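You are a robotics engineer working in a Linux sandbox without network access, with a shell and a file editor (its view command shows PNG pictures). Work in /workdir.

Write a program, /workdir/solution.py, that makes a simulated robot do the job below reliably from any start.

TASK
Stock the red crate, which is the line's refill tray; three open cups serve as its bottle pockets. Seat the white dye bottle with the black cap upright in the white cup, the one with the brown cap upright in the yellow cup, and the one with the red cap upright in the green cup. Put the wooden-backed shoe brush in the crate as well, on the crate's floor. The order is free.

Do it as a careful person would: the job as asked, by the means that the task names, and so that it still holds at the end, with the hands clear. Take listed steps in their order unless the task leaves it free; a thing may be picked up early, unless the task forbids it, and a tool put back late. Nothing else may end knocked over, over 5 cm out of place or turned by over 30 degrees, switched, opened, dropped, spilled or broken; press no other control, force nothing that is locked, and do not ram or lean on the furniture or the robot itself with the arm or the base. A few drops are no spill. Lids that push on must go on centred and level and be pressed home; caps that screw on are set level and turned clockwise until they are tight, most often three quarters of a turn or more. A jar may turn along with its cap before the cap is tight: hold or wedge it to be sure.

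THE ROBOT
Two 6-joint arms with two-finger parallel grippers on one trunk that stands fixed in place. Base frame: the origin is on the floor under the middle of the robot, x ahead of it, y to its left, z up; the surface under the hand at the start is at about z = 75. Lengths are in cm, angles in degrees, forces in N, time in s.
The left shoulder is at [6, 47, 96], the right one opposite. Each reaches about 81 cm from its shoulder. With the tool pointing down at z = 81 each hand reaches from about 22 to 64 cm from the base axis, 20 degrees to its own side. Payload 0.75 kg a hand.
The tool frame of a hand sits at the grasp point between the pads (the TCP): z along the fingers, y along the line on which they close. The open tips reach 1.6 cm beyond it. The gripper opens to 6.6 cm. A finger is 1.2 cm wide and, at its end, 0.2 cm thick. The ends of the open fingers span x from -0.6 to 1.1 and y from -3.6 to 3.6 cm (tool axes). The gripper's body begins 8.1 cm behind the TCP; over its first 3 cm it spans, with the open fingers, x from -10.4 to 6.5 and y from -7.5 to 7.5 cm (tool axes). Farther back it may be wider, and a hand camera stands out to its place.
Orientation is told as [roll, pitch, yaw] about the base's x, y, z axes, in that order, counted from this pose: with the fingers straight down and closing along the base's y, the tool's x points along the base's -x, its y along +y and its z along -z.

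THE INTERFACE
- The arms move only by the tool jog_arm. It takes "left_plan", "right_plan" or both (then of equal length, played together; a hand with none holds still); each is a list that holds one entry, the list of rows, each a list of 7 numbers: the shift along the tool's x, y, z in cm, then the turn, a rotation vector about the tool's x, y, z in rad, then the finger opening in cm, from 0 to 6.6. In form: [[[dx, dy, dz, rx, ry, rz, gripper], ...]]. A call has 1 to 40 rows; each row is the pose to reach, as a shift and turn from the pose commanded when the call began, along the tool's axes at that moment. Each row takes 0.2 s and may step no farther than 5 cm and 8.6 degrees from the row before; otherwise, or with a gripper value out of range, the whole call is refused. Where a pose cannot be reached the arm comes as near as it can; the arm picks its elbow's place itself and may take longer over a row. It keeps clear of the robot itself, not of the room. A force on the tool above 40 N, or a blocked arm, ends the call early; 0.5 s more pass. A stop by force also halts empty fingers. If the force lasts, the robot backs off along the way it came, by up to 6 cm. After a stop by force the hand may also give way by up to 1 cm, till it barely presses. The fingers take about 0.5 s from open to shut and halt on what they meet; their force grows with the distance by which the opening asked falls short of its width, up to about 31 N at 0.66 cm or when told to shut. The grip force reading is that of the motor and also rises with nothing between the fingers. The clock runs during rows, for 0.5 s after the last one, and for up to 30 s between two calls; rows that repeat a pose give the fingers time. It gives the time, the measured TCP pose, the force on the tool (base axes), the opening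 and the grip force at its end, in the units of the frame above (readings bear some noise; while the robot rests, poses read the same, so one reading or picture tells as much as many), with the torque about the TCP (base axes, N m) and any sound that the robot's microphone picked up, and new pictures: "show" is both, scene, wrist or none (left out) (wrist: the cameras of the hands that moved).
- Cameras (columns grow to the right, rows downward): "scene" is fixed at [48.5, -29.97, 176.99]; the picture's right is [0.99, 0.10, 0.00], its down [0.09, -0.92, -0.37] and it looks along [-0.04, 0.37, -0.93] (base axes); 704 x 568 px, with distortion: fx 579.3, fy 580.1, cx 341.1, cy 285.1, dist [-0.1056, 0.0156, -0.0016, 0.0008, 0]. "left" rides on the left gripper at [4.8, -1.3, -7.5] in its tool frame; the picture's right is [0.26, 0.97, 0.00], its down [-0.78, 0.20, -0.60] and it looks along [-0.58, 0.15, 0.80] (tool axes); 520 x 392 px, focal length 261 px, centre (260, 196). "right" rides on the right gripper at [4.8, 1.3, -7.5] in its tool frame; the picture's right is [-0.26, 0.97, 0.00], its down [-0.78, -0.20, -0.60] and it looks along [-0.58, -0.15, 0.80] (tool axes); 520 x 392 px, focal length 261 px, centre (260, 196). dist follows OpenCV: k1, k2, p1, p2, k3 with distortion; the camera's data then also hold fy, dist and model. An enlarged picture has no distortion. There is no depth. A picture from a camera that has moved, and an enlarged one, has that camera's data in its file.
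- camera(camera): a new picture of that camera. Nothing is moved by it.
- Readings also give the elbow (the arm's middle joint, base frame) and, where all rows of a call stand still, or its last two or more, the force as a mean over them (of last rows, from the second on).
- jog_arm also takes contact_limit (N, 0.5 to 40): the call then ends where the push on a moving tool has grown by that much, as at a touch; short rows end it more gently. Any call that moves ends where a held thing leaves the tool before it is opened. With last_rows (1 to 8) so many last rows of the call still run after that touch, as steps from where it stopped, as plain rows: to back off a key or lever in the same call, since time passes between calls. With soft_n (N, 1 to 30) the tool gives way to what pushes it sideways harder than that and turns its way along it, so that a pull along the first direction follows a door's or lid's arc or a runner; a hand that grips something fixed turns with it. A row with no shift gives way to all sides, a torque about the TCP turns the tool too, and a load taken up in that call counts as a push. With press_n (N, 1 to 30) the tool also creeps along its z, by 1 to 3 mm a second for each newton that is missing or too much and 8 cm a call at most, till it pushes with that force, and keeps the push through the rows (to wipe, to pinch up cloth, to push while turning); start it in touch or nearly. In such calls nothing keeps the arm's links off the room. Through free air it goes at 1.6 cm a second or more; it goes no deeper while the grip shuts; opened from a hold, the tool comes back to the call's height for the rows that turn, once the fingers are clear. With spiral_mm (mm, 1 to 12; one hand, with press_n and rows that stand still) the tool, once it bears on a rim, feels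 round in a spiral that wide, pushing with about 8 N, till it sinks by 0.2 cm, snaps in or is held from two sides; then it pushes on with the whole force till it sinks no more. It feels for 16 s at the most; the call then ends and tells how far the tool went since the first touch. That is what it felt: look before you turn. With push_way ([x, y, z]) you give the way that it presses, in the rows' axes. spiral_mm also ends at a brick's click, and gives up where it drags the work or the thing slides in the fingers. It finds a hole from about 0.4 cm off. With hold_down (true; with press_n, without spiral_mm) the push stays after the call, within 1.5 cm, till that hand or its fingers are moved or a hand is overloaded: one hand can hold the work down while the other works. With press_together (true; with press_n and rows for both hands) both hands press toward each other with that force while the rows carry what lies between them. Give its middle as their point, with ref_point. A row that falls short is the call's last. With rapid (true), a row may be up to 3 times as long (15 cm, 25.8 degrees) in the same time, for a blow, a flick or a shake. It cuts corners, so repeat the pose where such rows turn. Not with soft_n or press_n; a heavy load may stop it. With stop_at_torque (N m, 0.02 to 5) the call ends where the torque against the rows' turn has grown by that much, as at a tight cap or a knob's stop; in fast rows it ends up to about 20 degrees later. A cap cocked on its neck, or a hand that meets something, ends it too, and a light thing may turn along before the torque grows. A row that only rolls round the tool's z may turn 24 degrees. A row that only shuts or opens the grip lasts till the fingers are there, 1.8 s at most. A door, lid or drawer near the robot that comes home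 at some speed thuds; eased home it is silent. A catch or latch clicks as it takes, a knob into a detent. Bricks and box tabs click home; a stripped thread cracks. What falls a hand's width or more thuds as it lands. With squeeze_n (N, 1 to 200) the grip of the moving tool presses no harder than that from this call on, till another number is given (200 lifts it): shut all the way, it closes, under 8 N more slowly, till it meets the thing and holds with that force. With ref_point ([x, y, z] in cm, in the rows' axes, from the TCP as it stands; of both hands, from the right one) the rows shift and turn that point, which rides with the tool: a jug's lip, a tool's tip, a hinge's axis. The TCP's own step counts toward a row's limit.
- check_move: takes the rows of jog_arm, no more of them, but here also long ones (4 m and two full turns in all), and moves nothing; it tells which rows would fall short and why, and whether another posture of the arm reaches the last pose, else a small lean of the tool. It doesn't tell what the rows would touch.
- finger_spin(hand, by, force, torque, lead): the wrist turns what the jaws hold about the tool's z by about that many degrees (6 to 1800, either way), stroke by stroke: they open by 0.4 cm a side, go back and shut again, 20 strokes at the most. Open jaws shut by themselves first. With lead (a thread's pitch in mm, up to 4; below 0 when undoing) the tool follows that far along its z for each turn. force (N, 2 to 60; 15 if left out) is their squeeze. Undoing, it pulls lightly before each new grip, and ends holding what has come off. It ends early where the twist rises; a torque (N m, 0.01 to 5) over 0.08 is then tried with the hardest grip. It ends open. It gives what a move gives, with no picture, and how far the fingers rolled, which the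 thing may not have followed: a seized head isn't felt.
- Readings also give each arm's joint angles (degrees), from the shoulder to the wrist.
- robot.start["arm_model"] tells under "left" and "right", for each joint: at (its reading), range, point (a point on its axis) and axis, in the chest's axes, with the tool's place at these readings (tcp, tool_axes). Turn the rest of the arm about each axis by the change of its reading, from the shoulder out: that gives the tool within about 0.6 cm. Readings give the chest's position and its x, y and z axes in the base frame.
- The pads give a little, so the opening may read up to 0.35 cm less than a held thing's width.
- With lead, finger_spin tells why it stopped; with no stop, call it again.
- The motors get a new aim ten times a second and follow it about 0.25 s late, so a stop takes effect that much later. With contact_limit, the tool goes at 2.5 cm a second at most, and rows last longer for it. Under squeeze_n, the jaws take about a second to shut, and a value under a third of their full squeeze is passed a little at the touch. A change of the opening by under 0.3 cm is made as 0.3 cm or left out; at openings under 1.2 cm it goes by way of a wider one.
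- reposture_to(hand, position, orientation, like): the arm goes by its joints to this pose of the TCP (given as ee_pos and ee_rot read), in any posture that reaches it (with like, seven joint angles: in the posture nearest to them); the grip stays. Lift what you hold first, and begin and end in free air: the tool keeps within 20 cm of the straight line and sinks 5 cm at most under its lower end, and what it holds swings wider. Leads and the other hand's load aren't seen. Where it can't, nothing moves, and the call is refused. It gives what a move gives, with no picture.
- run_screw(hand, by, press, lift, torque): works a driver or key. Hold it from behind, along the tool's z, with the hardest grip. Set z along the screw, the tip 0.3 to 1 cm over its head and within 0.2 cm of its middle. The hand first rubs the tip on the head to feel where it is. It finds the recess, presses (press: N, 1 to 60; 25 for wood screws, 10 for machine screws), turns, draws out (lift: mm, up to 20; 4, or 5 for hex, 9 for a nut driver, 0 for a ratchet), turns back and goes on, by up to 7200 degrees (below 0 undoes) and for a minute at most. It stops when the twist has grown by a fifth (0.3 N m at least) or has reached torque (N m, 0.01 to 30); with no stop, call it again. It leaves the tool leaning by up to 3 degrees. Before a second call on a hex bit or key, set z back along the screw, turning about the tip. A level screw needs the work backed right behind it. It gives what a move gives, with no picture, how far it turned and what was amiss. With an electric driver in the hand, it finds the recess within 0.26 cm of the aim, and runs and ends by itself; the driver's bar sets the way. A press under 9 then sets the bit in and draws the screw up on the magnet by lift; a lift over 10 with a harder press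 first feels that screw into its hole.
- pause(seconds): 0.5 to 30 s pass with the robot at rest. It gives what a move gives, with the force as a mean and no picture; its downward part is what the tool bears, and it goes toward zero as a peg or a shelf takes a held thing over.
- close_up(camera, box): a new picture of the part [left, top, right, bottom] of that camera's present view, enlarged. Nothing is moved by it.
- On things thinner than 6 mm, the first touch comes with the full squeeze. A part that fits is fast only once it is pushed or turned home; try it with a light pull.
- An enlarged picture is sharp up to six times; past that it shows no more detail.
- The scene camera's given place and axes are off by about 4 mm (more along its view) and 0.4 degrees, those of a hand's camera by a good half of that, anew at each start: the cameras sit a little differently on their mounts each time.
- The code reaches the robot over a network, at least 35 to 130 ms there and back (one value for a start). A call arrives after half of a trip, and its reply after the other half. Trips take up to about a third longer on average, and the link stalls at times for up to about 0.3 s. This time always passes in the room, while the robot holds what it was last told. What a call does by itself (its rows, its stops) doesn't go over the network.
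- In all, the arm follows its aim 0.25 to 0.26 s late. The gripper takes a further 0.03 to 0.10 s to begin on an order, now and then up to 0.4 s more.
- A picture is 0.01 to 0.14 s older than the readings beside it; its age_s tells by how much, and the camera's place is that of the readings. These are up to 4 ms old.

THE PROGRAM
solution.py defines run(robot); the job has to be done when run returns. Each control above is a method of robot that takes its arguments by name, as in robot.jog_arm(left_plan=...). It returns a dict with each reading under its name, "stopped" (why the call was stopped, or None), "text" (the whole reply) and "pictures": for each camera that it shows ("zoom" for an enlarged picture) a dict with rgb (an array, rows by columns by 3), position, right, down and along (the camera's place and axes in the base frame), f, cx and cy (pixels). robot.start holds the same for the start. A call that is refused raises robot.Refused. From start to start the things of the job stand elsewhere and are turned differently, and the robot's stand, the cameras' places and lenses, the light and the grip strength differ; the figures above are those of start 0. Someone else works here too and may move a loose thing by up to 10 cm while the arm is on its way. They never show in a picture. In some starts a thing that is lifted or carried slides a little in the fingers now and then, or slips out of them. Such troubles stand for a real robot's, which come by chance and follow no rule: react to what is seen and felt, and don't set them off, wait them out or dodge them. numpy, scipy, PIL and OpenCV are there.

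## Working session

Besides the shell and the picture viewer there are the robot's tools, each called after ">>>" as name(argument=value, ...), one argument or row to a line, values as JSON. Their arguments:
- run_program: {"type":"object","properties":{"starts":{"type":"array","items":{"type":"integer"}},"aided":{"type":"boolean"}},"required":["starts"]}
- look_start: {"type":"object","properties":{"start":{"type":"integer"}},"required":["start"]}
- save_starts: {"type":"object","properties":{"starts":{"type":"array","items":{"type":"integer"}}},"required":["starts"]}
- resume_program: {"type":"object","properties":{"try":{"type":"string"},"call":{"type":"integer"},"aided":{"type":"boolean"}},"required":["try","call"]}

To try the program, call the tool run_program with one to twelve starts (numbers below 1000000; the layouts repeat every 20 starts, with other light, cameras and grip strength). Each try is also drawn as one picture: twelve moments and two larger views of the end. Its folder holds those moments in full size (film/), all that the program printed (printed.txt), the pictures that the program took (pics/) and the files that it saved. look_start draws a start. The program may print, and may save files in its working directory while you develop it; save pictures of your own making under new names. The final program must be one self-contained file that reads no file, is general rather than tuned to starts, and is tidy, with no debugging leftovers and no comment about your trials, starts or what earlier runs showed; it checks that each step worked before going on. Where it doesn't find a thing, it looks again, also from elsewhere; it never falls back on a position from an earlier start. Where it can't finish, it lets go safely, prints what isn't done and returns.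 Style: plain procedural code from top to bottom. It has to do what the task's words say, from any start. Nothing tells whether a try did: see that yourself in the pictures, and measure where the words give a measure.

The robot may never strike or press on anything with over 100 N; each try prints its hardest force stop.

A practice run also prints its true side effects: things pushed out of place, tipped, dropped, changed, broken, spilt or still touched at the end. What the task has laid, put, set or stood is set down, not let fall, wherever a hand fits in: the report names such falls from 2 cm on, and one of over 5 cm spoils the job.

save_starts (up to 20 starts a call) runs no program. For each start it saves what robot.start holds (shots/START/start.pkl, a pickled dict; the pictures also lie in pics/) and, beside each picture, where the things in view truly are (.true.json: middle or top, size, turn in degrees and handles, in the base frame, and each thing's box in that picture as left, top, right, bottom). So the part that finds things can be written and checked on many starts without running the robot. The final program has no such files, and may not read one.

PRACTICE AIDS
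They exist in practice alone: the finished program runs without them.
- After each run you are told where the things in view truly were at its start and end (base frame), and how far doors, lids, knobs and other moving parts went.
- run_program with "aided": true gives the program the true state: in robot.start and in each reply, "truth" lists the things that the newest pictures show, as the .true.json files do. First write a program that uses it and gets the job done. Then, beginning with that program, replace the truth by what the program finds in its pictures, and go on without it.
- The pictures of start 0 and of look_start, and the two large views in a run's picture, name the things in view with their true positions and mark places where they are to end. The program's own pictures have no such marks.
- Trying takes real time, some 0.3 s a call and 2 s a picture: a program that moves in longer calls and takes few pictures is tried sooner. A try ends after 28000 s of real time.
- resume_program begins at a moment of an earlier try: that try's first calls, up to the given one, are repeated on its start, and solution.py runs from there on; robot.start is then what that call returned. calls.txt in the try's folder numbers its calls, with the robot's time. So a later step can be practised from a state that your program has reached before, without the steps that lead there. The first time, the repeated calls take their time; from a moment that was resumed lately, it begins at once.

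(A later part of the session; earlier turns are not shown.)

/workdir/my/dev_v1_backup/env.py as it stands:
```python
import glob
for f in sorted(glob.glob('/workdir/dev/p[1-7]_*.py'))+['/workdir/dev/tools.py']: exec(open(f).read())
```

```bash
cd /workdir && cat solution.py
```

```text
"""Stock the red crate: three dye bottles into their cups, the shoe brush onto its floor.

The scene camera finds the things, a hand's own camera steers each grasp, and the other hand's camera
watches the thing go down into its place.  After every move all things are found anew, so whatever has
been shifted or has slipped is taken up again from where it now is.

Lengths are in cm and angles in degrees.  A pose is a pair (position, 3 x 3 axes).
"""
import itertools
import re

import cv2
import numpy as np
from scipy.spatial import ConvexHull
from scipy.spatial.transform import Rotation

UP = np.array([0.0, 0.0, 1.0])
TABLE = 75.0


# ---------------------------------------------------------------- geometry

def turn(axis, degrees):
    return Rotation.from_euler(axis, degrees, degrees=True).as_matrix()


def turn_by(vector):
    return Rotation.from_rotvec(vector).as_matrix()


def turn_vector(axes):
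    return Rotation.from_matrix(axes).as_rotvec()


def unit(vector):
    return vector / (np.linalg.norm(vector, axis=-1, keepdims=True) + 1e-12)


def heading(vector):
    return np.degrees(np.arctan2(vector[1], vector[0]))


def angle_between(a, b):
    return np.degrees(np.arccos(np.clip(unit(a) @ unit(b), -1, 1)))


def turn_onto(a, b):
    """The smallest turn that takes direction a to direction b."""
    return turn_by(unit(np.cross(a, b)) * np.radians(angle_between(a, b)))


def flat(vector):
    return np.array([vector[0], vector[1], 0.0])


def compose(a, b):
    return a[0] + a[1] @ b[0], a[1] @ b[1]


def inverse(pose):
    return -pose[1].T @ pose[0], pose[1].T


def to_world(pose, points):
    return points @ pose[1].T + pose[0]


def to_local(pose, points):
    return (points - pose[0]) @ pose[1]


def block(xs, ys, zs):
    return np.array(list(itertools.product(xs, ys, zs)), float)


def lathe(profile, sides=32):
    a = np.arange(sides) * 2 * np.pi / sides
    return np.vstack([np.c_[r * np.cos(a), r * np.sin(a), np.full(sides, z)] for z, r in profile])


def solid(corners, key=None):
    """A convex piece.  key weighs log(R, G, B) so that the piece outshines its surroundings."""
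    faces = np.unique(ConvexHull(corners).equations.round(4), axis=0)
    return {"corners": corners, "faces": faces, "key": key}


# ---------------------------------------------------------------- what the things look like

WHITE, DARK, RED = (0, 0, 1), (0, 0, -1), (1, -1, 0)
YELLOW, GREEN, WOOD = (0, 1, -1), (-1, 1, 0), (0, 1.5, 0)

CAP_MIDDLE = 14.15
BOTTLE = [solid(lathe([(0.0, 2.7), (0.2, 2.79), (7.8, 2.79)]), WHITE),
          solid(lathe([(7.8, 2.79), (10.03, 2.79)])),
          solid(lathe([(10.03, 2.79), (11.6, 2.79), (13.18, 0.98)]), WHITE),
          solid(lathe([(13.18, 1.35), (15.1, 1.35)]), DARK)]
BRUSH_HEIGHT, BRUSH_ROLLS = 3.8, (0, 81, -81, 180)
BRUSH = [solid(block((-8, 8), (-2.6, 2.6), (2.0, 3.8)), WOOD),
         solid(block((-7.5, 7.5), (-2.28, 2.28), (0, 2.0)), DARK)]
CRATE_HEIGHT, CRATE_FLOOR = 10.0, 0.4
CRATE_INSIDE = np.array([17.4, 12.4])
CRATE_OUTLINE = [solid(np.vstack([block((-18.65, 18.65), (-13.65, 13.65), (9.4, 10.05)),
                                  block((-18, 18), (-13, 13), (0,))]), RED)]
CRATE_WALLS = [solid(np.vstack([block((-x - 0.65, x + 0.65), (y - 0.6, y + 0.65), (9.4, CRATE_HEIGHT)),
                                block((-x, x), (y - 0.6, y), (0,))]) @ turn("z", angle))
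               for x, y, angle in ((18, 13, 0), (13, 18, 90), (18, 13, 180), (13, 18, 270))]
CUPS = {"yellow cup": solid(lathe([(0, 3.92), (9.05, 4.33)]), YELLOW),
        "green cup": solid(lathe([(0, 3.9), (8.1, 4.0)]), GREEN),
        "white cup": solid(lathe([(0, 4.0), (9.1, 4.52)]), WHITE)}
CUP_FLOOR = 0.4
CUP_FOR = {"black bottle": "white cup", "brown bottle": "yellow cup", "red bottle": "green cup"}
SHAPE = {"crate": CRATE_OUTLINE, "brush": BRUSH, **dict.fromkeys(CUP_FOR, BOTTLE),
         **{name: [cup] for name, cup in CUPS.items()}}
BOTTLES = tuple(CUP_FOR)
LOOSE = ("brush", *BOTTLES)
BULK = {**SHAPE, "crate": CRATE_WALLS}


def handle(name, pose):
    """The point by which a thing is held and about which it is matched."""
    return pose[0] + pose[1][:, 2] * (CAP_MIDDLE if name in CUP_FOR else BRUSH_HEIGHT / 2 * (name == "brush"))


def middle_of(name, pose):
    return pose[0] + pose[1][:, 2] * height_of(name) / 2


def laid(name, point, axes):
    """The pose, with given axes, in which a loose thing rests with its middle over a point."""
    lowest = (THING_POINTS[name] @ axes[2]).min()
    return point - flat(axes[:, 2]) * height_of(name) / 2 - lowest * UP, axes


def nearest_roll(axes, rolls):
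    """The brush's axes, level along its length, at whichever roll is the nearest."""
    options = [turn("ZX", [heading(axes[:, 0]), roll]) for roll in rolls]
    return max(options, key=lambda option: option[:, 2] @ axes[:, 2])


def height_of(name):
    return max(piece["corners"][:, 2].max() for piece in SHAPE[name])


def stands(pose):
    return angle_between(pose[1][:, 2], UP) < 15


def hand_solids(opening):
    """The hand in its tool frame: fingers, rail, camera, bracket and wrist."""
    w = opening / 2
    fingers = [np.vstack([block((-0.6, 1.1), (s * w, s * (w + 0.3)), (1.6,)),
                          block((-2.5, 2.5), (s * w, s * (w + 2.4)), (-3.8,)),
                          block((-2.0, 2.0), (s * w, s * (w + 2.4)), (-8.0,))]) for s in (-1, 1)]
    rest = [block((-2.2, 2.2), (-7.5, 7.5), (-11.5, -8.0)),
            block((2.2, 6.5), (-2.5, 2.5), (-10.5, -8.0)),
            block((-10.6, -2.2), (-2.5, 2.5), (-14.0, -8.3)),
            block((-3.0, 3.0), (-3.0, 3.0), (-23.0, -11.5))]
    return [solid(corners) for corners in fingers + rest]


def fill(pieces, spacing=1.3):
    """Points spread through some solids, for clearance tests."""
    points = []
    for piece in pieces:
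        corners = piece["corners"][::1 if len(piece["corners"]) < 20 else 4]
        for a, b in itertools.combinations(corners, 2):
            points.append(np.linspace(a, b, int(np.linalg.norm(b - a) / spacing) + 2))
    points = np.vstack([piece["corners"] for piece in pieces] + points)
    return points[np.unique(np.round(points / spacing), axis=0, return_index=True)[1]]


OPEN, AJAR = 6.6, 4.6
HAND_POINTS = {opening: fill(hand_solids(opening)) for opening in (OPEN, AJAR, 0.0)}
THING_POINTS = {"brush": fill(BRUSH), **dict.fromkeys(CUP_FOR, fill(BOTTLE))}


# ---------------------------------------------------------------- fitting outlines to pictures

def make_view(picture):
    """A pinhole camera pose and the logarithm of its colours."""
    rgb, f = picture["rgb"], picture["f"]
    centre = np.array([picture["cx"], picture["cy"]], float)
    if "dist" in picture:
        given = np.array([[f, 0, centre[0]], [0, picture.get("fy", f), centre[1]], [0, 0, 1]])
        ideal = np.array([[f, 0, centre[0]], [0, f, centre[1]], [0, 0, 1]])
        rgb = cv2.undistort(rgb, given, np.array(picture["dist"], float), None, ideal)
    axes = turn_by(turn_vector(np.array([picture[k] for k in ("right", "down", "along")]).T))
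    smooth = cv2.GaussianBlur(rgb.astype(np.float32), (0, 0), 0.8)
    return {"pose": (np.array(picture["position"], float), axes), "f": f, "centre": centre - 0.5,
            "size": np.array(rgb.shape[1::-1]), "rgb": smooth, "log": np.log(smooth + 20),
            "screens": []}


def project(view, points):
    local = to_local(view["pose"], points)
    return local[..., :2] / np.maximum(local[..., 2:], 0.5) * view["f"] + view["centre"]


def at_height(view, pixel, z):
    """Where the ray through a pixel meets a level plane."""
    origin, axes = view["pose"]
    ray = axes @ np.append((pixel - view["centre"]) / view["f"], 1)
    return origin + ray * (z - origin[2]) / ray[2]


def sample(image, pixels):
    spots = pixels.reshape(-1, pixels.shape[-2], 2).astype(np.float32)
    values = cv2.remap(image, spots, None, cv2.INTER_LINEAR, borderValue=(np.nan,) * 3)
    return values.reshape(*pixels.shape[:-1], -1)


def in_sight(view, points, screens):
    """Which points lie in the picture with none of the (pose, solid) screens before them."""
    pixels = project(view, points)
    clear = np.all((pixels > 3) & (pixels < view["size"] - 4), axis=1)
    clear &= to_local(view["pose"], points)[:, 2] > 1.5
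    clear &= np.isfinite(sample(view["log"], pixels)[:, 0])
    starts = points + 0.15 * unit(view["pose"][0] - points)
    for pose, piece in screens:
        normals, offsets = piece["faces"][:, :3], piece["faces"][:, 3]
        near = to_local(pose, starts) @ normals.T + offsets
        far = to_local(pose, view["pose"][0]) @ normals.T + offsets
        crossing = near / np.where(np.abs(near - far) < 1e-9, 1e-9, near - far)
        enters = np.where(near > 0, np.where(far > 0, 2, crossing), 0).max(axis=1)
        leaves = np.where((near <= 0) & (far > 0), crossing, 1).min(axis=1)
        clear &= enters > leaves
    return clear


def screens_of(things, but=()):
    return [(pose, piece) for name, pose in things.items() if name not in but for piece in BULK[name]]


def outline(view, name, pose, screens, spacing=4.0):
    """Visible points on the outlines of a thing's pieces, their outward normals and colour keys."""
    found = []
    for piece in SHAPE[name]:
        if piece["key"] is None:
            continue
        corners = to_world(pose, piece["corners"])
        pixels = project(view, corners)
        ring = cv2.convexHull(pixels.astype(np.float32), returnPoints=False)[:, 0]
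        a, b = ring, np.roll(ring, -1)
        sides = pixels[b] - pixels[a]
        lengths = np.linalg.norm(sides, axis=1)
        run = np.append(0, np.cumsum(lengths))
        marks = np.linspace(0, run[-1], int(np.clip(run[-1] / spacing, 12, 240)), endpoint=False)
        k = np.minimum(np.searchsorted(run, marks, side="right") - 1, len(ring) - 1)
        share = ((marks - run[k]) / (lengths[k] + 1e-9))[:, None]
        depth = np.maximum(to_local(view["pose"], corners)[:, 2:], 0.5)
        share = share / depth[b[k]] / (share / depth[b[k]] + (1 - share) / depth[a[k]])
        points = corners[a[k]] * (1 - share) + corners[b[k]] * share
        normals = unit(sides[k, ::-1] * [1, -1])
        own = [(pose, other) for other in SHAPE[name] if other is not piece]
        keep = in_sight(view, points, screens + own + view["screens"])
        if piece["key"] == DARK:
            # A dark part is sure to stand out only against the rest of its own thing.
            keep &= ~in_sight(view, points + 8 * unit(points - view["pose"][0]), own)
        found.append(np.c_[points, normals, np.tile(piece["key"], (len(k), 1))][keep])
    found = np.vstack(found)
    return found[:, :3], found[:, 3:5], found[:, 5:]


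def contrast(view, pixels, normals, keys, gap):
    """By how much the keyed colour falls from the inside to the outside of an outline."""
    step = sample(view["log"], pixels - gap * normals) - sample(view["log"], pixels + gap * normals)
    return (step * keys).sum(axis=-1)


def best_swing(view, edges, reach, stride, rolls=(0,)):
    """The turn about the camera, of up to reach pixels, that lays an outline best on the picture.

    Returns the turn in the base frame and a score of at most 1.
    """
    points, normals, keys = (part[::1 + len(part) // 160] for part in edges)
    if len(points) < 8:
        return np.eye(3), 0.0
    steps = np.arange(-np.ceil(reach / stride), np.ceil(reach / stride) + 1) * stride / view["f"]
    swings = np.array(list(itertools.product(steps, steps, np.radians(rolls))))
    turns = turn_by(swings)
    rays = to_local(view["pose"], points) @ turns.transpose(0, 2, 1)
    pixels = rays[..., :2] / rays[..., 2:] * view["f"] + view["centre"]
    fall = contrast(view, pixels, normals, keys, max(1.5, stride))
    scores = np.nan_to_num(np.tanh(fall / 0.4), nan=0.1).mean(axis=1)
    scores -= 0.05 * (swings ** 2).sum(axis=1) / steps[-1] ** 2
    axes = view["pose"][1]
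    return axes @ turns[scores.argmax()] @ axes.T, scores.max()


def swung(pose, swing, pivot):
    return pivot + swing @ (pose[0] - pivot), swing @ pose[1]


def find_edges(view, edges, reach):
    """For each outline point: how far along its normal the picture's edge lies, and how sure."""
    points, normals, keys = edges
    offsets = np.arange(-np.ceil(reach) - 1, np.ceil(reach) + 1.5, 0.5)
    spots = project(view, points) + offsets[:, None, None] * normals
    inside, outside = (np.exp(sample(view["log"], spots + gap * normals)) for gap in (-1.25, 1.25))
    # One brightness for the whole search line, or edges would shift toward their dark side.
    level = np.nansum(inside + outside, axis=0) / np.maximum(np.isfinite(inside + outside).sum(axis=0) * 2, 1)
    fall = ((inside - outside) / (level + 1e-6) * keys).sum(axis=-1)
    peak = np.zeros(fall.shape, bool)
    peak[1:-1] = (fall[1:-1] >= fall[:-2]) & (fall[1:-1] > fall[2:])
    fall = np.nan_to_num(fall)
    liking = peak * np.tanh(fall / 0.5) * np.exp(-0.7 * (offsets[:, None] / reach) ** 2)
    k, n = np.clip(liking.argmax(axis=0), 1, len(offsets) - 2), np.arange(len(points))
    before, top, after = fall[k - 1, n], fall[k, n], fall[k + 1, n]
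    fine = np.clip((before - after) / np.minimum(2 * (before - 2 * top + after), -1e-6), -0.5, 0.5)
    return offsets[k] + 0.5 * fine, peak[k, n] * np.clip((top - 0.08) / 0.17, 0, 1)


def fit(view, things, loose, reach, camera=(0,) * 6, prior=None):
    """Move things, and the camera, till the outlines lie on the picture's edges.

    loose names the things to match, each with its leeway along and about x, y, z; the rest only
    hide them.  Returns the new poses, the share of each outline that was found, and the view.
    """
    things, view, prior = dict(things), dict(view), {**things, "camera": view["pose"], **(prior or {})}
    names = list(loose) + ["camera"]
    leeway = np.array([*loose.values(), camera], float) * [1, 1, 1, *[np.pi / 180] * 3] + 1e-6
    for span in np.append(np.geomspace(reach, 2.5, 6), [2.5, 2.0]):
        poses = {**things, "camera": view["pose"]}
        normal = np.diag(leeway.ravel() ** -2)
        pull = normal @ np.concatenate([np.append(handle(n, prior[n]) - handle(n, poses[n]),
                                                  turn_vector(prior[n][1] @ poses[n][1].T)) for n in names])
        rows, gaps, weights, match = [np.zeros((0, len(pull)))], [[]], [[]], {}
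        for k, name in enumerate(loose):
            edges = outline(view, name, things[name], screens_of(things, but=[name]))
            points, normals, _ = edges
            match[name] = 0.0
            if len(points) < 8:
                continue
            gap, weight = find_edges(view, edges, span)
            match[name] = float(np.mean(weight * (np.abs(gap) < 2)))
            local = to_local(view["pose"], points)
            slope = np.c_[normals, -(normals * local[:, :2]).sum(axis=1) / local[:, 2]]
            slope = (slope * view["f"] / local[:, 2:]) @ view["pose"][1].T
            row = np.zeros((len(points), len(pull)))
< truncated lines 340-1163 >
...------------ taking and putting

def travel(job, hand, goal, name=None, held=None):
    """Swing a hand, with what it holds, to a pose above the things.  Returns whether it got there."""
    screens = screens_of(job["things"], but=[name]) + arm_screens(tool_pose(job, OTHER[hand]), OPEN)
    points = np.vstack([HAND_POINTS[OPEN], to_world(held, THING_POINTS[name])]) if name else HAND_POINTS[OPEN]
    bow = route(hand, tool_pose(job, hand), goal, screens, points, SAG - 1 if name else 0)
    if bow is None:
        return False
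    if name in CUP_FOR:
        goal = raised(goal, 1.5)
    return follow(job, hand, arc(hand, job["command"][hand], goal, 2.2 if name else 3.5, *bow)) is None


def park(job, hand):
    """Take an empty hand back along its fingers, up, and out of the scene camera's way."""
    now = tool_pose(job, hand)
    if now[0][2] < TRAVEL_HEIGHT - 1:
        above, near = approach(raised((now[0], job["command"][hand][1]), 1.5))
        follow(job, hand, line(job["command"][hand], near, 1.5) + line(near, above, 3))
    job["grip"][hand] = OPEN
    for _ in range(3):
        if np.linalg.norm(tool_pose(job, hand)[0] - parking(hand)[0]) < 4 or travel(job, hand, parking(hand)):
            break
        position, axes = job["command"][hand]
        go_straight(job, hand, (position + 5 * UP + 3 * unit(flat(SHOULDER[hand] - position)), axes), 2.5)


def undisturbed(job):
    """Whether all that the scene camera can see past the arms is still where it was."""
    view, things = scene_view(job), job["things"]
    for name, pose in things.items():
        if len(outline(view, name, pose, screens_of(things, but=[name]))[0]) > 25:
            match, seen = settle(view, name, pose, things)
            if match < 0.3 or np.linalg.norm(seen[0] - pose[0]) > 2:
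                return False
    return True


def steer(job, plan):
    """Bring the hand to a plan's grasp by its own camera.  Returns the thing's pose in the tool frame."""
    name, hand, tool = plan["name"], plan["hand"], plan["tool"]
    others = {n: pose for n, pose in job["things"].items() if n != name}
    pose = job["things"][name]
    grasp = compose(inverse(pose), tool)
    above, near = approach(tool)
    if plan["hold"] == "cap":
        dip = turn("y", np.clip(angle_between(tool[1][:, 2], -UP) - 35, 0, 12))
        above, near = ((position, axes @ dip) for position, axes in (above, near))
    job["grip"][hand] = HOLDS[plan["hold"]][0]
    if not travel(job, hand, above) or not (job["misses"][name] % 3 == 2 or undisturbed(job)):
        return None
    if go_straight(job, hand, near, 2.5):
        return None
    for look, back in enumerate((3.0, 0.2, 0, 0, 0, 0, 0, 0)):
        view, now = hand_view(job, hand)
        pose, match = sight(view, name, pose, others, 60 if look == 0 else 24)
        goal = compose(pose, grasp)
        error = to_local(now, goal[0])
        if match < 0.4 or np.linalg.norm(goal[0] - tool[0]) > 4:
            return None
        if look > 1 and np.all(np.abs(error) < np.array([0.22, 0.3, 0.28]) + 0.08 * max(look - 4, 0)):
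            return compose(inverse(now), pose)
        turning = (look < 2,) * 3
        if plan["hold"] == "cap":
            goal, turning = (goal[0], tool[1]), (look == 0, 0, look == 0)
        if correct(job, hand, backed(goal, back), turning=turning):
            return None
    return None


def grips(job, hand):
    """Whether the shut fingers still have something between them."""
    return job["grip"][hand] == 0 and opening_of(job, hand) > 1.8


def take(job, plan):
    """Grip a thing and lift it clear of the crate.  Returns its pose in the tool frame, or None."""
    name, hand, hold = plan["name"], plan["hand"], plan["hold"]
    opening, squeeze, (narrowest, widest) = HOLDS[hold]
    held = steer(job, plan)
    if held is None:
        return None
    job["set down"].discard(name)
    width = set_grip(job, hand, 0.0, squeeze)
    if not narrowest < width < widest:
        set_grip(job, hand, opening)
        return None
    now = tool_pose(job, hand)
    rise = lifted(plan["tool"], job["things"][name], name, hold)[0][2] - plan["tool"][0][2]
    top = raised((now[0], job["command"][hand][1]), rise + (1.5 if hold == "across" else SAG))
    if hold == "hinge":
        top = unrolled(top, compose(now, held))
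        go_straight(job, hand, raised(top, min(6 - rise, 0)), 0.9)
    go_straight(job, hand, top, 0.9 if hold == "hinge" else 1.5)
    if hold == "hinge" and grips(job, hand):
        set_grip(job, hand, 0.0)
    if not grips(job, hand):
        return None
    view, now = hand_view(job, hand)
    poses = [compose(now, held)]
    if hold == "hinge":
        axis, pivot = poses[0][1][:, 2], handle(name, poses[0])
        across = now[1][:, 1]
        swings = [turn_vector(turn_onto(axis, UP - part * across[2] * across)) for part in (1, 0.5, 0)]
        poses = [swung(poses[0], turn_by(swing * share), pivot)
                 for swing in swings for share in (1.0, 1.07, *np.arange(0.93, 0, -0.07), 0.0)]
    pose, match = max((sight(view, name, pose, {}, 20) for pose in poses), key=lambda seen: seen[1])
    return compose(inverse(now), pose if match > 0.4 else poses[0])


def rake(job, plan):
    """Hook the shut fingertips over the brush's edge and draw it aside."""
    hand, stroke = plan["hand"], plan["spot"][0] - job["things"][plan["name"]][0]
    if steer(job, plan):
        down = raised(job["command"][hand], -RAKE_HOVER - 1.2)
        end = down[0] + stroke, down[1]
        follow(job, hand, line(job["command"][hand], down, 0.5) + line(down, end, 0.6) + line(end, raised(end, 2), 1))


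def levelled(hand, tool, axis):
    """Tool axes that bring a held bottle's axis upright by the wrist's pitch and roll alone."""
    across = turn("z", bearing_of(hand, tool[0]))[:, 1]
    wanted = turn_vector(turn_onto(axis, UP))
    pitch, roll, _ = np.linalg.lstsq(np.c_[across, tool[1][:, 2], axis], wanted, rcond=0.05)[0]
    return turn_by(pitch * across) @ turn_by(roll * tool[1][:, 2]) @ tool[1]


def post_watcher(job, plan):
    """Bring the free hand's camera to look at a plan's spot.  Returns the camera's true pose, or None."""
    name, hand, tool, spot = plan["name"], plan["hand"], plan["tool"], plan["spot"]
    down = holding_pose(hand, name, compose(inverse(tool), job["things"][name]), spot)
    poses = [raised(spot, height) for height in (12, 3)]
    holder = [raised(down, 12), raised(down, 3), tool, approach(tool)[0]]
    for post in watch_posts(job, OTHER[hand], name, poses, holder)[:40:8]:
        if travel(job, OTHER[hand], post):
            things, match, view = register(hand_view(job, OTHER[hand])[0], job["things"])
            if sum(match.values()) > 2.0:
                job["things"] = things
                return view["pose"]
    return None


def put(job, plan, held, camera):
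    """Carry the held thing to its place and lower it there under the other hand's eye."""
    name, hand, spot, things = plan["name"], plan["hand"], plan["spot"], job["things"]
    over = lifted(holding_pose(hand, name, held, spot), spot, name, plan["hold"])
    if not travel(job, hand, raised(over, 1), name, held):
        return False
    mouth = height_of(CUP_FOR[name]) - CUP_FLOOR if name in CUP_FOR else CRATE_HEIGHT - CRATE_FLOOR
    wanted, before, slack = np.inf, np.inf, 0.3 if name in CUP_FOR else 0.5
    for look in range(18):
        view, now = hand_view(job, OTHER[hand])[0], tool_pose(job, hand)
        expected = compose(now, held)
        seen, match = track({**view, "pose": camera}, {**things, name: expected}, name, sure=wanted < mouth)
        pose = seen[name] if match[name] > 0.4 else expected
        held = compose(inverse(now), pose)
        target = raised(seen[CUP_FOR[name]], CUP_FLOOR) if name in CUP_FOR else spot
        pivot, aimed = (pose[0], target[0]) if name in CUP_FOR else (handle(name, pose), handle(name, target))
        height, offset = pivot[2] - aimed[2], np.linalg.norm(flat(aimed - pivot))
        axes = levelled(hand, now, pose[1][:, 2]) if name in CUP_FOR else target[1] @ pose[1].T @ now[1]
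        askew = np.degrees(np.linalg.norm(turn_vector(attainable(job, hand, (now[0], axes)) @ now[1].T)))
        if not grips(job, hand) or (look == 0 and match.get(CUP_FOR.get(name), 1) < 0.25):
            return False
        landed = height < 4 * slack and before - height < (before - wanted) / 2
        if height < 0.35 or (wanted < 0 and (height < 2 * slack or landed)):
            set_grip(job, hand, OPEN)
            return True
        if height < mouth - 0.7:
            wanted = 2.0 if height > 3 and name not in CUP_FOR else -min(height / 3, 0.7)
        elif wanted < mouth:
            sinking = height < before - 0.5 and offset < 2 * slack
            wanted = mouth - 2.0 if sinking else mouth + 3.0
        elif look > 0 and height < mouth + 3 and offset < slack + 0.02 * look and askew < 3 + 0.3 * look:
            wanted = mouth - 2.0
        else:
            wanted = max(min(height - 1.0, mouth + 2.2), mouth + 0.9)
        if wanted < mouth and name in CUP_FOR:
            axes = now[1]
        goal, before = aimed + wanted * UP, height
        axes = attainable(job, hand, (goal + now[0] - pivot, axes))
        if correct(job, hand, (goal - axes @ to_local(now, pivot), axes), 1.0):
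            return False
    return False


def set_down(job, hand, name, held, spot):
    """Set the held thing down on a bare spot, going by the arm's readings."""
    now, tool = tool_pose(job, hand), holding_pose(hand, name, held, spot)
    rise = lifted(now, compose(now, held), name, "body")[0][2] - now[0][2]
    if rise > 1 and go_straight(job, hand, raised(job["command"][hand], rise + 1)):
        return False
    if not travel(job, hand, raised(lifted(tool, spot, name, "body"), 1), name, held):
        return False
    for height in (5.0, 1.5, -0.8):
        if not grips(job, hand) or correct(job, hand, raised(tool, height), 1.0, turning=(height > 1,) * 3):
            return False
    set_grip(job, hand, AJAR if opening_of(job, hand) < 4 else OPEN)
    job["things"][name] = spot
    return True


def let_go(job, plan, held):
    """Leave a thing that is still in the hand on the first spot that will take it."""
    name, hand, hold = plan["name"], plan["hand"], plan["hold"]
    pose = compose(tool_pose(job, hand), held)
    spots = [] if plan["final"] else [plan["spot"] or handy_spot(job, hand, name, hold, held, pose)]
    spots += [job["things"][name]] if hold != "hinge" else []
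    for spot in itertools.chain(spots, itertools.islice(spare_spots(job, hand, name, hold, held, pose), 0, 30, 6)):
        if not grips(job, hand) or (spot and set_down(job, hand, name, held, spot)):
            return
    lowest = to_world(compose(tool_pose(job, hand), held), THING_POINTS[name])[:, 2].min()
    go_straight(job, hand, raised(job["command"][hand], TABLE - lowest - 1), 0.5, contact_limit=20)


def carry_out(job, plan):
    """Make one move.  The hand ends empty and open; the next survey tells what came of it."""
    name, hand = plan["name"], plan["hand"]
    camera, held = post_watcher(job, plan) if plan["final"] else None, None
    if plan["hold"] == "rake":
        rake(job, plan)
    elif camera or not plan["final"]:
        held = take(job, plan)
    if held and plan["final"] and put(job, plan, held, camera):
        job["set down"].add(name)
    elif held and grips(job, hand):
        let_go(job, plan, held)
    if job["grip"][hand] == 0:
        set_grip(job, hand, HOLDS[plan["hold"]][0])
    job["tries"][name] += 1
    job["misses"][name] += 1
    park(job, hand)
    park(job, OTHER[hand])


# ---------------------------------------------------------------- the job

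def survey(job):
    """Find all things anew: in the scene picture, and where it doesn't show one, with the hands."""
    known, found = job["things"], {}
    for _ in range(2):
        view = with_table(scene_view(job))
        found.update(find_things(view, [name for name in SHAPE if name not in found], {**known, **found}))
        if len(found) == len(SHAPE):
            break
    job["room"] = view["room"]
    job["things"] = {**known, **found}
    for hand, bearing in (("left", -35), ("left", 0), ("right", 35), ("right", 0)):
        missing = [name for name in SHAPE if name not in found and (name in LOOSE or name not in known)]
        if missing:
            park(job, OTHER[hand])
            if travel(job, hand, (SHOULDER[hand] + turn("z", bearing) @ [33.0, 0, 14], aim(bearing, 0))):
                view = hand_view(job, hand)[0]
                if "crate" in job["things"]:
                    _, match, placed = register(view, job["things"])
                    view = placed if match["crate"] > 0.5 else view
                found.update(find_things(with_table(view), missing, job["things"]))
                job["things"].update(found)
    job["things"] = {name: pose for name, pose in job["things"].items() if name in found or name not in LOOSE}
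    for name in set(LOOSE) & set(found) & set(job["surveyed"]):
        if np.linalg.norm(handle(name, found[name]) - handle(name, job["surveyed"][name])) > 3:
            job["misses"][name] = 0
    job["surveyed"].update(found)
    for hand in HANDS:
        park(job, hand)


def in_place(job, name):
    """Whether a thing was set down by the hand and is now seen where it belongs."""
    things = job["things"]
    if name not in things or name not in job["set down"]:
        return False
    pose = things[name]
    if name in CUP_FOR:
        return stands(pose) and cup_round(things, pose[0]) == CUP_FOR[name] and pose[0][2] < TABLE + 3
    ends = handle(name, pose) + np.outer((-7, 7), pose[1][:, 0])
    return all(in_crate(things, end) and end[2] < TABLE + CRATE_FLOOR + 3.5 for end in ends)


def run(robot):
    job = {"robot": robot, "reading": robot.start, "grip": dict.fromkeys(HANDS, OPEN), "things": {},
           "surveyed": {}, "set down": set(), "tries": dict.fromkeys(LOOSE, 0), "misses": dict.fromkeys(LOOSE, 0)}
    views = {hand: make_view(robot.start["pictures"][hand]) for hand in HANDS}
    job["command"] = {hand: tool_pose(job, hand) for hand in HANDS}
    job["mount"] = {hand: compose(inverse(tool_pose(job, hand)), views[hand]["pose"]) for hand in HANDS}
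    job["lens"] = views["left"]
    for hand in HANDS:
        park(job, hand)
    moves, stalls = 0, 0
    while True:
        survey(job)
        todo = [name for name in LOOSE if not in_place(job, name)]
        if not todo or moves == 24 or stalls == 2:
            break
        plan = choose_plan(job, todo)
        if plan:
            carry_out(job, plan)
        moves, stalls = moves + 1, 0 if plan else stalls + 1
    for name in todo:
        print(f"Not done: the {name} is not in the {CUP_FOR.get(name, 'crate')}"
              + ("." if name in job["things"] else " and can't be found."))
    if not todo:
        print("Done: the three bottles stand in their cups and the brush lies in the crate.")
```

```bash
cd /workdir && head -c 7000 runs/036_start136/out.txt; echo; cat dev/brief.py; cat dev/sv.py; ls runs/036_start136/pics | head -30; ls runs/036_start136/film
```

```text
0 0s travel left [ 24.13  55.45 110.  ] (0, 0)
1 4s travel right [ 24.13 -55.45 110.  ] (0, 0)
3 11s found crate 0.86 | off [-0.6 -0.6 -0. ] ax [-0.  0.]
3 11s found yellow cup 0.97 | off [-0.7 -0.5 -0. ] ax [ 0. -0.]
3 11s found green cup 0.84 | off [-0.6 -0.2  0. ] ax [-0.  0.]
3 11s found white cup 1.0 | off [-0.6 -0.4 -0. ] ax [ 0. -0.]
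3 11s found red bottle 0.95 0 | off [-0.5 -0.1  0. ] ax [-0.  0.]
3 11s found brown bottle 0.9 0 | off [-0.5 -0.5 -0. ] ax [0. 0.]
3 11s found black bottle 0.84 0 | off [-0.4 -0.5 -0. ] ax [ 0. -0.]
3 11s found brush 1.0 | off [-0.7 -0.2 -0. ] ax [ 0. -0.]
4 11s plan brush across -0.65 right [ 31.62  56.77  78.6   -5.11  -3.15 -31.58] (array([48.39,  1.47, 75.4 ]), 90)
4 11s travel left [ 35.91   5.41 111.19] (0, 0)
6 25s register {'crate': 0.89, 'yellow cup': 0.97, 'green cup': 1.0, 'white cup': 0.97} v0
6 25s travel right [ 53.62 -17.24  99.  ] (0, 0)
10 33s take brush 3.0 match 0.99 error [-0.79  1.13  7.57] | off [ 0.2  0.9 -0. ] ax [ 2.9 -1.6] v1
12 35s take brush 0.2 match 0.96 error [ 0.12 -0.41  3.11] | off [ 0.   0.6 -0.1] ax [ 3.8 -2.1] v2
14 36s take brush 0 match 0.94 error [ 0.99 -1.02  2.17] | off [ 0.   0.6 -0. ] ax [ 3.9 -1.9] v3
15 38s STOP stopped in row 3 (right hand): the force on the tool passed its limit at 46 N (the readings are from after the
17 39s take brush 0 match 0.95 error [ 0.95 -1.    2.25] | off [ 0.1  0.5 -0.1] ax [ 4.  -1.9] v4
18 40s STOP stopped in row 2 (right hand): the force on the tool passed its limit at 51 N (the readings are from after the
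19 43s travel right [ 24.13 -55.45 110.  ] (0, 0)
20 48s travel left [ 24.13  55.45 110.  ] (0, 0)
22 53s found crate 0.86 | off [-0.6 -0.6 -0. ] ax [-0.  0.]
22 53s found yellow cup 0.95 | off [-0.6 -0.5 -0. ] ax [ 0. -0.]
22 53s found green cup 0.82 | off [-0.6 -0.2  0. ] ax [-0.  0.]
22 53s found white cup 1.0 | off [-0.6 -0.4 -0. ] ax [ 0. -0.]
22 53s found red bottle 0.97 0 | off [-0.5 -0.1  0. ] ax [-0.  0.]
22 53s found brown bottle 0.9 0 | off [-0.5 -0.5 -0. ] ax [0. 0.]
22 53s found black bottle 0.83 0 | off [-0.4 -0.5 -0. ] ax [ 0. -0.]
22 53s found brush 1.0 | off [-0.7 -0.3 -0. ] ax [ 0. -0.]
23 53s plan brush across -0.65 right [ 31.59  56.76  78.6   -5.11  -3.15 -31.55] (array([48.4 ,  1.45, 75.4 ]), 90)
23 53s travel left [ 35.92   5.4  111.19] (0, 0)
25 68s register {'crate': 0.89, 'yellow cup': 1.0, 'green cup': 1.0, 'white cup': 0.92} v5
25 68s travel right [ 53.62 -17.26  99.  ] (0, 0)
29 75s take brush 3.0 match 0.99 error [-0.87  1.27  7.54] | off [0.2 0.9 0. ] ax [ 2.6 -1.4] v6
31 77s take brush 0.2 match 0.95 error [ 0.27 -0.4   3.11] | off [ 0.1  0.6 -0.1] ax [ 4.  -2.5] v7
33 78s take brush 0 match 0.93 error [ 0.3  -0.59  0.44] | off [-0.   0.4  0. ] ax [ 4.1 -2.2] v8
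35 80s take brush 0 match 0.91 error [-0.21 -0.11 -0.43] | off [0.  0.2 0.1] ax [ 3.9 -2.2] v9
37 81s take brush 0 match 0.9 error [-0.13  0.09 -0.47] | off [0.  0.3 0.1] ax [ 4.  -2.3] v10
39 82s take brush 0 match 0.88 error [-0.39  0.27 -0.46] | off [0.1 0.3 0.1] ax [ 3.9 -2.3] v11
41 84s take brush 0 match 0.94 error [0.23 0.01 0.48] | off [0.  0.4 0.1] ax [ 4.1 -2.3] v12
43 85s take brush 0 match 0.95 error [ 0.32 -0.06  0.47] | off [0.  0.4 0.1] ax [ 4.  -2.3] v13
44 87s width 5.13
46 90s lifted brush match 0.92 w 5.13 slid [-0.03  0.08 -0.11] tilt 7 | off [-0.   0.5  0.2] ax [ 5.  -4.5] v14
46 90s travel right [48.45 -3.27 93.55] (0, 0)
48 97s put brush [0.76] error [  0.68   0.71 -13.89] askew 4.9 w 5.13 | off [-1.  -0.1  0.6] ax [ 10.4 -11.9] v15
50 98s put brush [0.73] error [  0.01  -0.19 -13.8 ] askew 1.7 w 5.13 | off [-1.1 -0.2  0.6] ax [ 12.1 -13.6] v16
52 100s put brush [0.89] error [  0.33   0.12 -11.45] askew 0.7 w 5.13 | off [-1.1 -0.1  0.6] ax [ 11.  -11.5] v17
54 102s put brush [0.91] error [-0.1  -0.17 -7.53] askew 0.1 w 5.13 | off [-1.1 -0.1  0.7] ax [ 8.2 -7.9] v18
56 104s put brush [0.77] error [-0.06  0.1  -2.14] askew 0.1 w 5.13 | off [-1.1 -0.   0.7] ax [ 3.2 -3.1] v19
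58 106s put brush [0.79] error [-0.33 -0.26 -0.78] askew 0.1 w 5.13 | off [-1.2 -0.1  0.8] ax [ 3.8 -3.8] v20
60 110s travel right [ 24.13 -55.45 110.  ] (0, 0)
61 116s travel left [ 24.13  55.45 110.  ] (0, 0)
63 121s found crate 0.87 | off [-0.6 -0.5 -0. ] ax [-0.  0.]
63 121s found yellow cup 0.97 | off [-0.6 -0.5 -0. ] ax [ 0. -0.]
63 121s found green cup 0.85 | off [-0.6 -0.2  0. ] ax [0. 0.]
63 121s found white cup 1.0 | off [-0.6 -0.4 -0. ] ax [ 0. -0.]
63 121s found red bottle 0.97 0 | off [-0.5 -0.1  0. ] ax [-0.  0.]
63 121s found brown bottle 0.91 0 | off [-0.5 -0.5 -0. ] ax [0. 0.]
63 121s found black bottle 0.84 0 | off [-0.4 -0.5 -0. ] ax [ 0. -0.]
63 121s found brush 1.0 | off [-0.6 -0.4 -0. ] ax [0. 0.]
64 121s plan black bottle cap 0.0 left [-16.17  40.65  89.93 -35.     0.     0.  ] (array([59.45, 20.61, 75.8 ]), 0)
64 121s travel right [ 46.49   6.97 100.3 ] (0, 0)
66 134s register {'crate': 0.0, 'yellow cup': 0.99, 'green cup': 1.0, 'white cup': 0.89} v21
66 134s travel left [41.18 36.8  99.  ] (0, 0)
70 139s take black bottle 3.0 match 1.0 error [ 0.51 -0.    8.19] | off [-0.4 -0.  -0.2] ax [1.2 1.4] v22
72 141s take black bottle 0.2 match 0.97 error [-0.55 -0.04  2.98] | off [-0.5 -0.2 -0.3] ax [1.1 1.8] v23
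74 143s take black bottle 0 match 0.96 error [-0.11  0.04  0.14] | off [-0.5 -0.3 -0.3] ax [1.  1.9] v24
75 144s width 2.62
77 148s lifted black bottle match 0.96 w 2.62 slid [ 0.2  -0.25  0.  ] tilt 5 | off [-0.6 -0.  -0.3] ax [0.7 2.4] v25
77 148s travel left [ 59.03  21.04 104.59] (0, 0)
79 151s put black bottle [0.88, 0.93] error [  0.08  -0.43 -15.87] askew 2.7 w 2.62 | off [-0.6 -0.4  0.1] ax [-0.1  1.1] v26
81 153s put black bottle [0.92, 0.91] error [ -0.05   0.52 -11.27] askew 1.2 w 2.62 | off [-0.4 -0.6  0.2] ax [-0.8  0.1] v27
83 155s put black bottle [0.92, 0.91] error [ -0.02   0.26 -10.32] askew 0.7 w 2.62 | off [-0.3 -0.6  0.1] ax [-0.6 -0.4] v28
85 157s put black bottle [0.92, 0.91] error [-0.03  0.09 -6.95] askew 0.3 w 2.62 | off [-0.4 -0.7  0.1] ax [-0.8 -0.3] v29
87 159s put black bottle [1.0, 0.92] error [-0.49  0.18 -0.1 ] askew 1.2 w 2.62 | off [-0.3 -0.9  0.1] ax [-1.3 -1.1] v30
89 164s travel left [ 24.13  55.45 110.  ] (0, 0)
90 168s travel right [ 24.13 -55.45 110.  ] (0, 0)
92 174s found crate 0.9 | off [-0.6 -0.5 -0. ] ax [-0.  0.]
92 174s found yellow cup 0.97 | off [-0.7 -0.5 -0. ] ax [0. 0.]
92 174s found green cup 0.85 | off [-0.6 -0.2  0. ] ax [0. 0.]
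92 174s found white cup 0.95
92 174s found black bottle 0.97 0 | off [-0.5 -0.4 -0. ] ax [0. 0.]
92 174s found red bottle 0.97 0 | off [-0.5 -0.1  0. ] ax [-0.  0.]
92 174s found brown bottle 0.89 0 | off [-0.5 -0.5 -0. ] ax [ 0. -0.]
92 174s found brush 1.0 | off [-0.6 -0.4 -0. ] ax [0. 0.]
93 174s plan brown bottle cap 1.0 left [-12.33  53.07  89.82 -45.     0.     0.  ] (array([59.34,  9.49, 75.8 ]), 0)
93 174s travel right [ 43.29  -0.34 100.3 ] (0, 0)
95 183s register {'crate': 0.87, 'yellow cup': 0.91, 'green cup': 0.9, 'white cup': 0.82} v31
95 183s travel left
import sys,glob,re
run=int(sys.argv[1]); pat=sys.argv[2] if len(sys.argv)>2 else 'STOP|SOUND|CHANGED|no plan|None'
for d in sorted(glob.glob(f'/workdir/runs/{run:03d}_*'),key=lambda d:int(d.split('start')[1])):
    print('==',d.split('/')[-1])
    for l in open(d+'/out.txt'):
        if re.search(pat,l): print('  ',re.sub(r' +',' ',l.strip()).replace(' bottle','').replace("'",'')[:210])
exec(open('/workdir/dev/env.py').read())
a=sys.argv
showviews(a[1],[int(x) for x in a[2].split(',')],'/workdir/my/v.png',int(a[3]) if len(a)>3 else 3,float(a[4]) if len(a)>4 else 1,[int(x) for x in a[5].split(',')] if len(a)>5 else None)
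000_left.json
000_left.png
000_right.json
000_right.png
000_scene.json
000_scene.png
004_scene.json
004_scene.png
009_left.json
009_left.png
011_scene.json
011_scene.png
013_right.json
013_right.png
015_right.json
015_right.png
018_right.json
018_right.png
021_right.json
021_right.png
028_scene.json
028_scene.png
033_left.json
033_left.png
035_scene.json
035_scene.png
037_right.json
037_right.png
039_right.json
039_right.png
00_0s.png
01_25s.png
02_43s.png
03_68s.png
04_90s.png
05_107s.png
06_138s.png
07_157s.png
08_187s.png
09_234s.png
10_249s.png
11_285s.png
```

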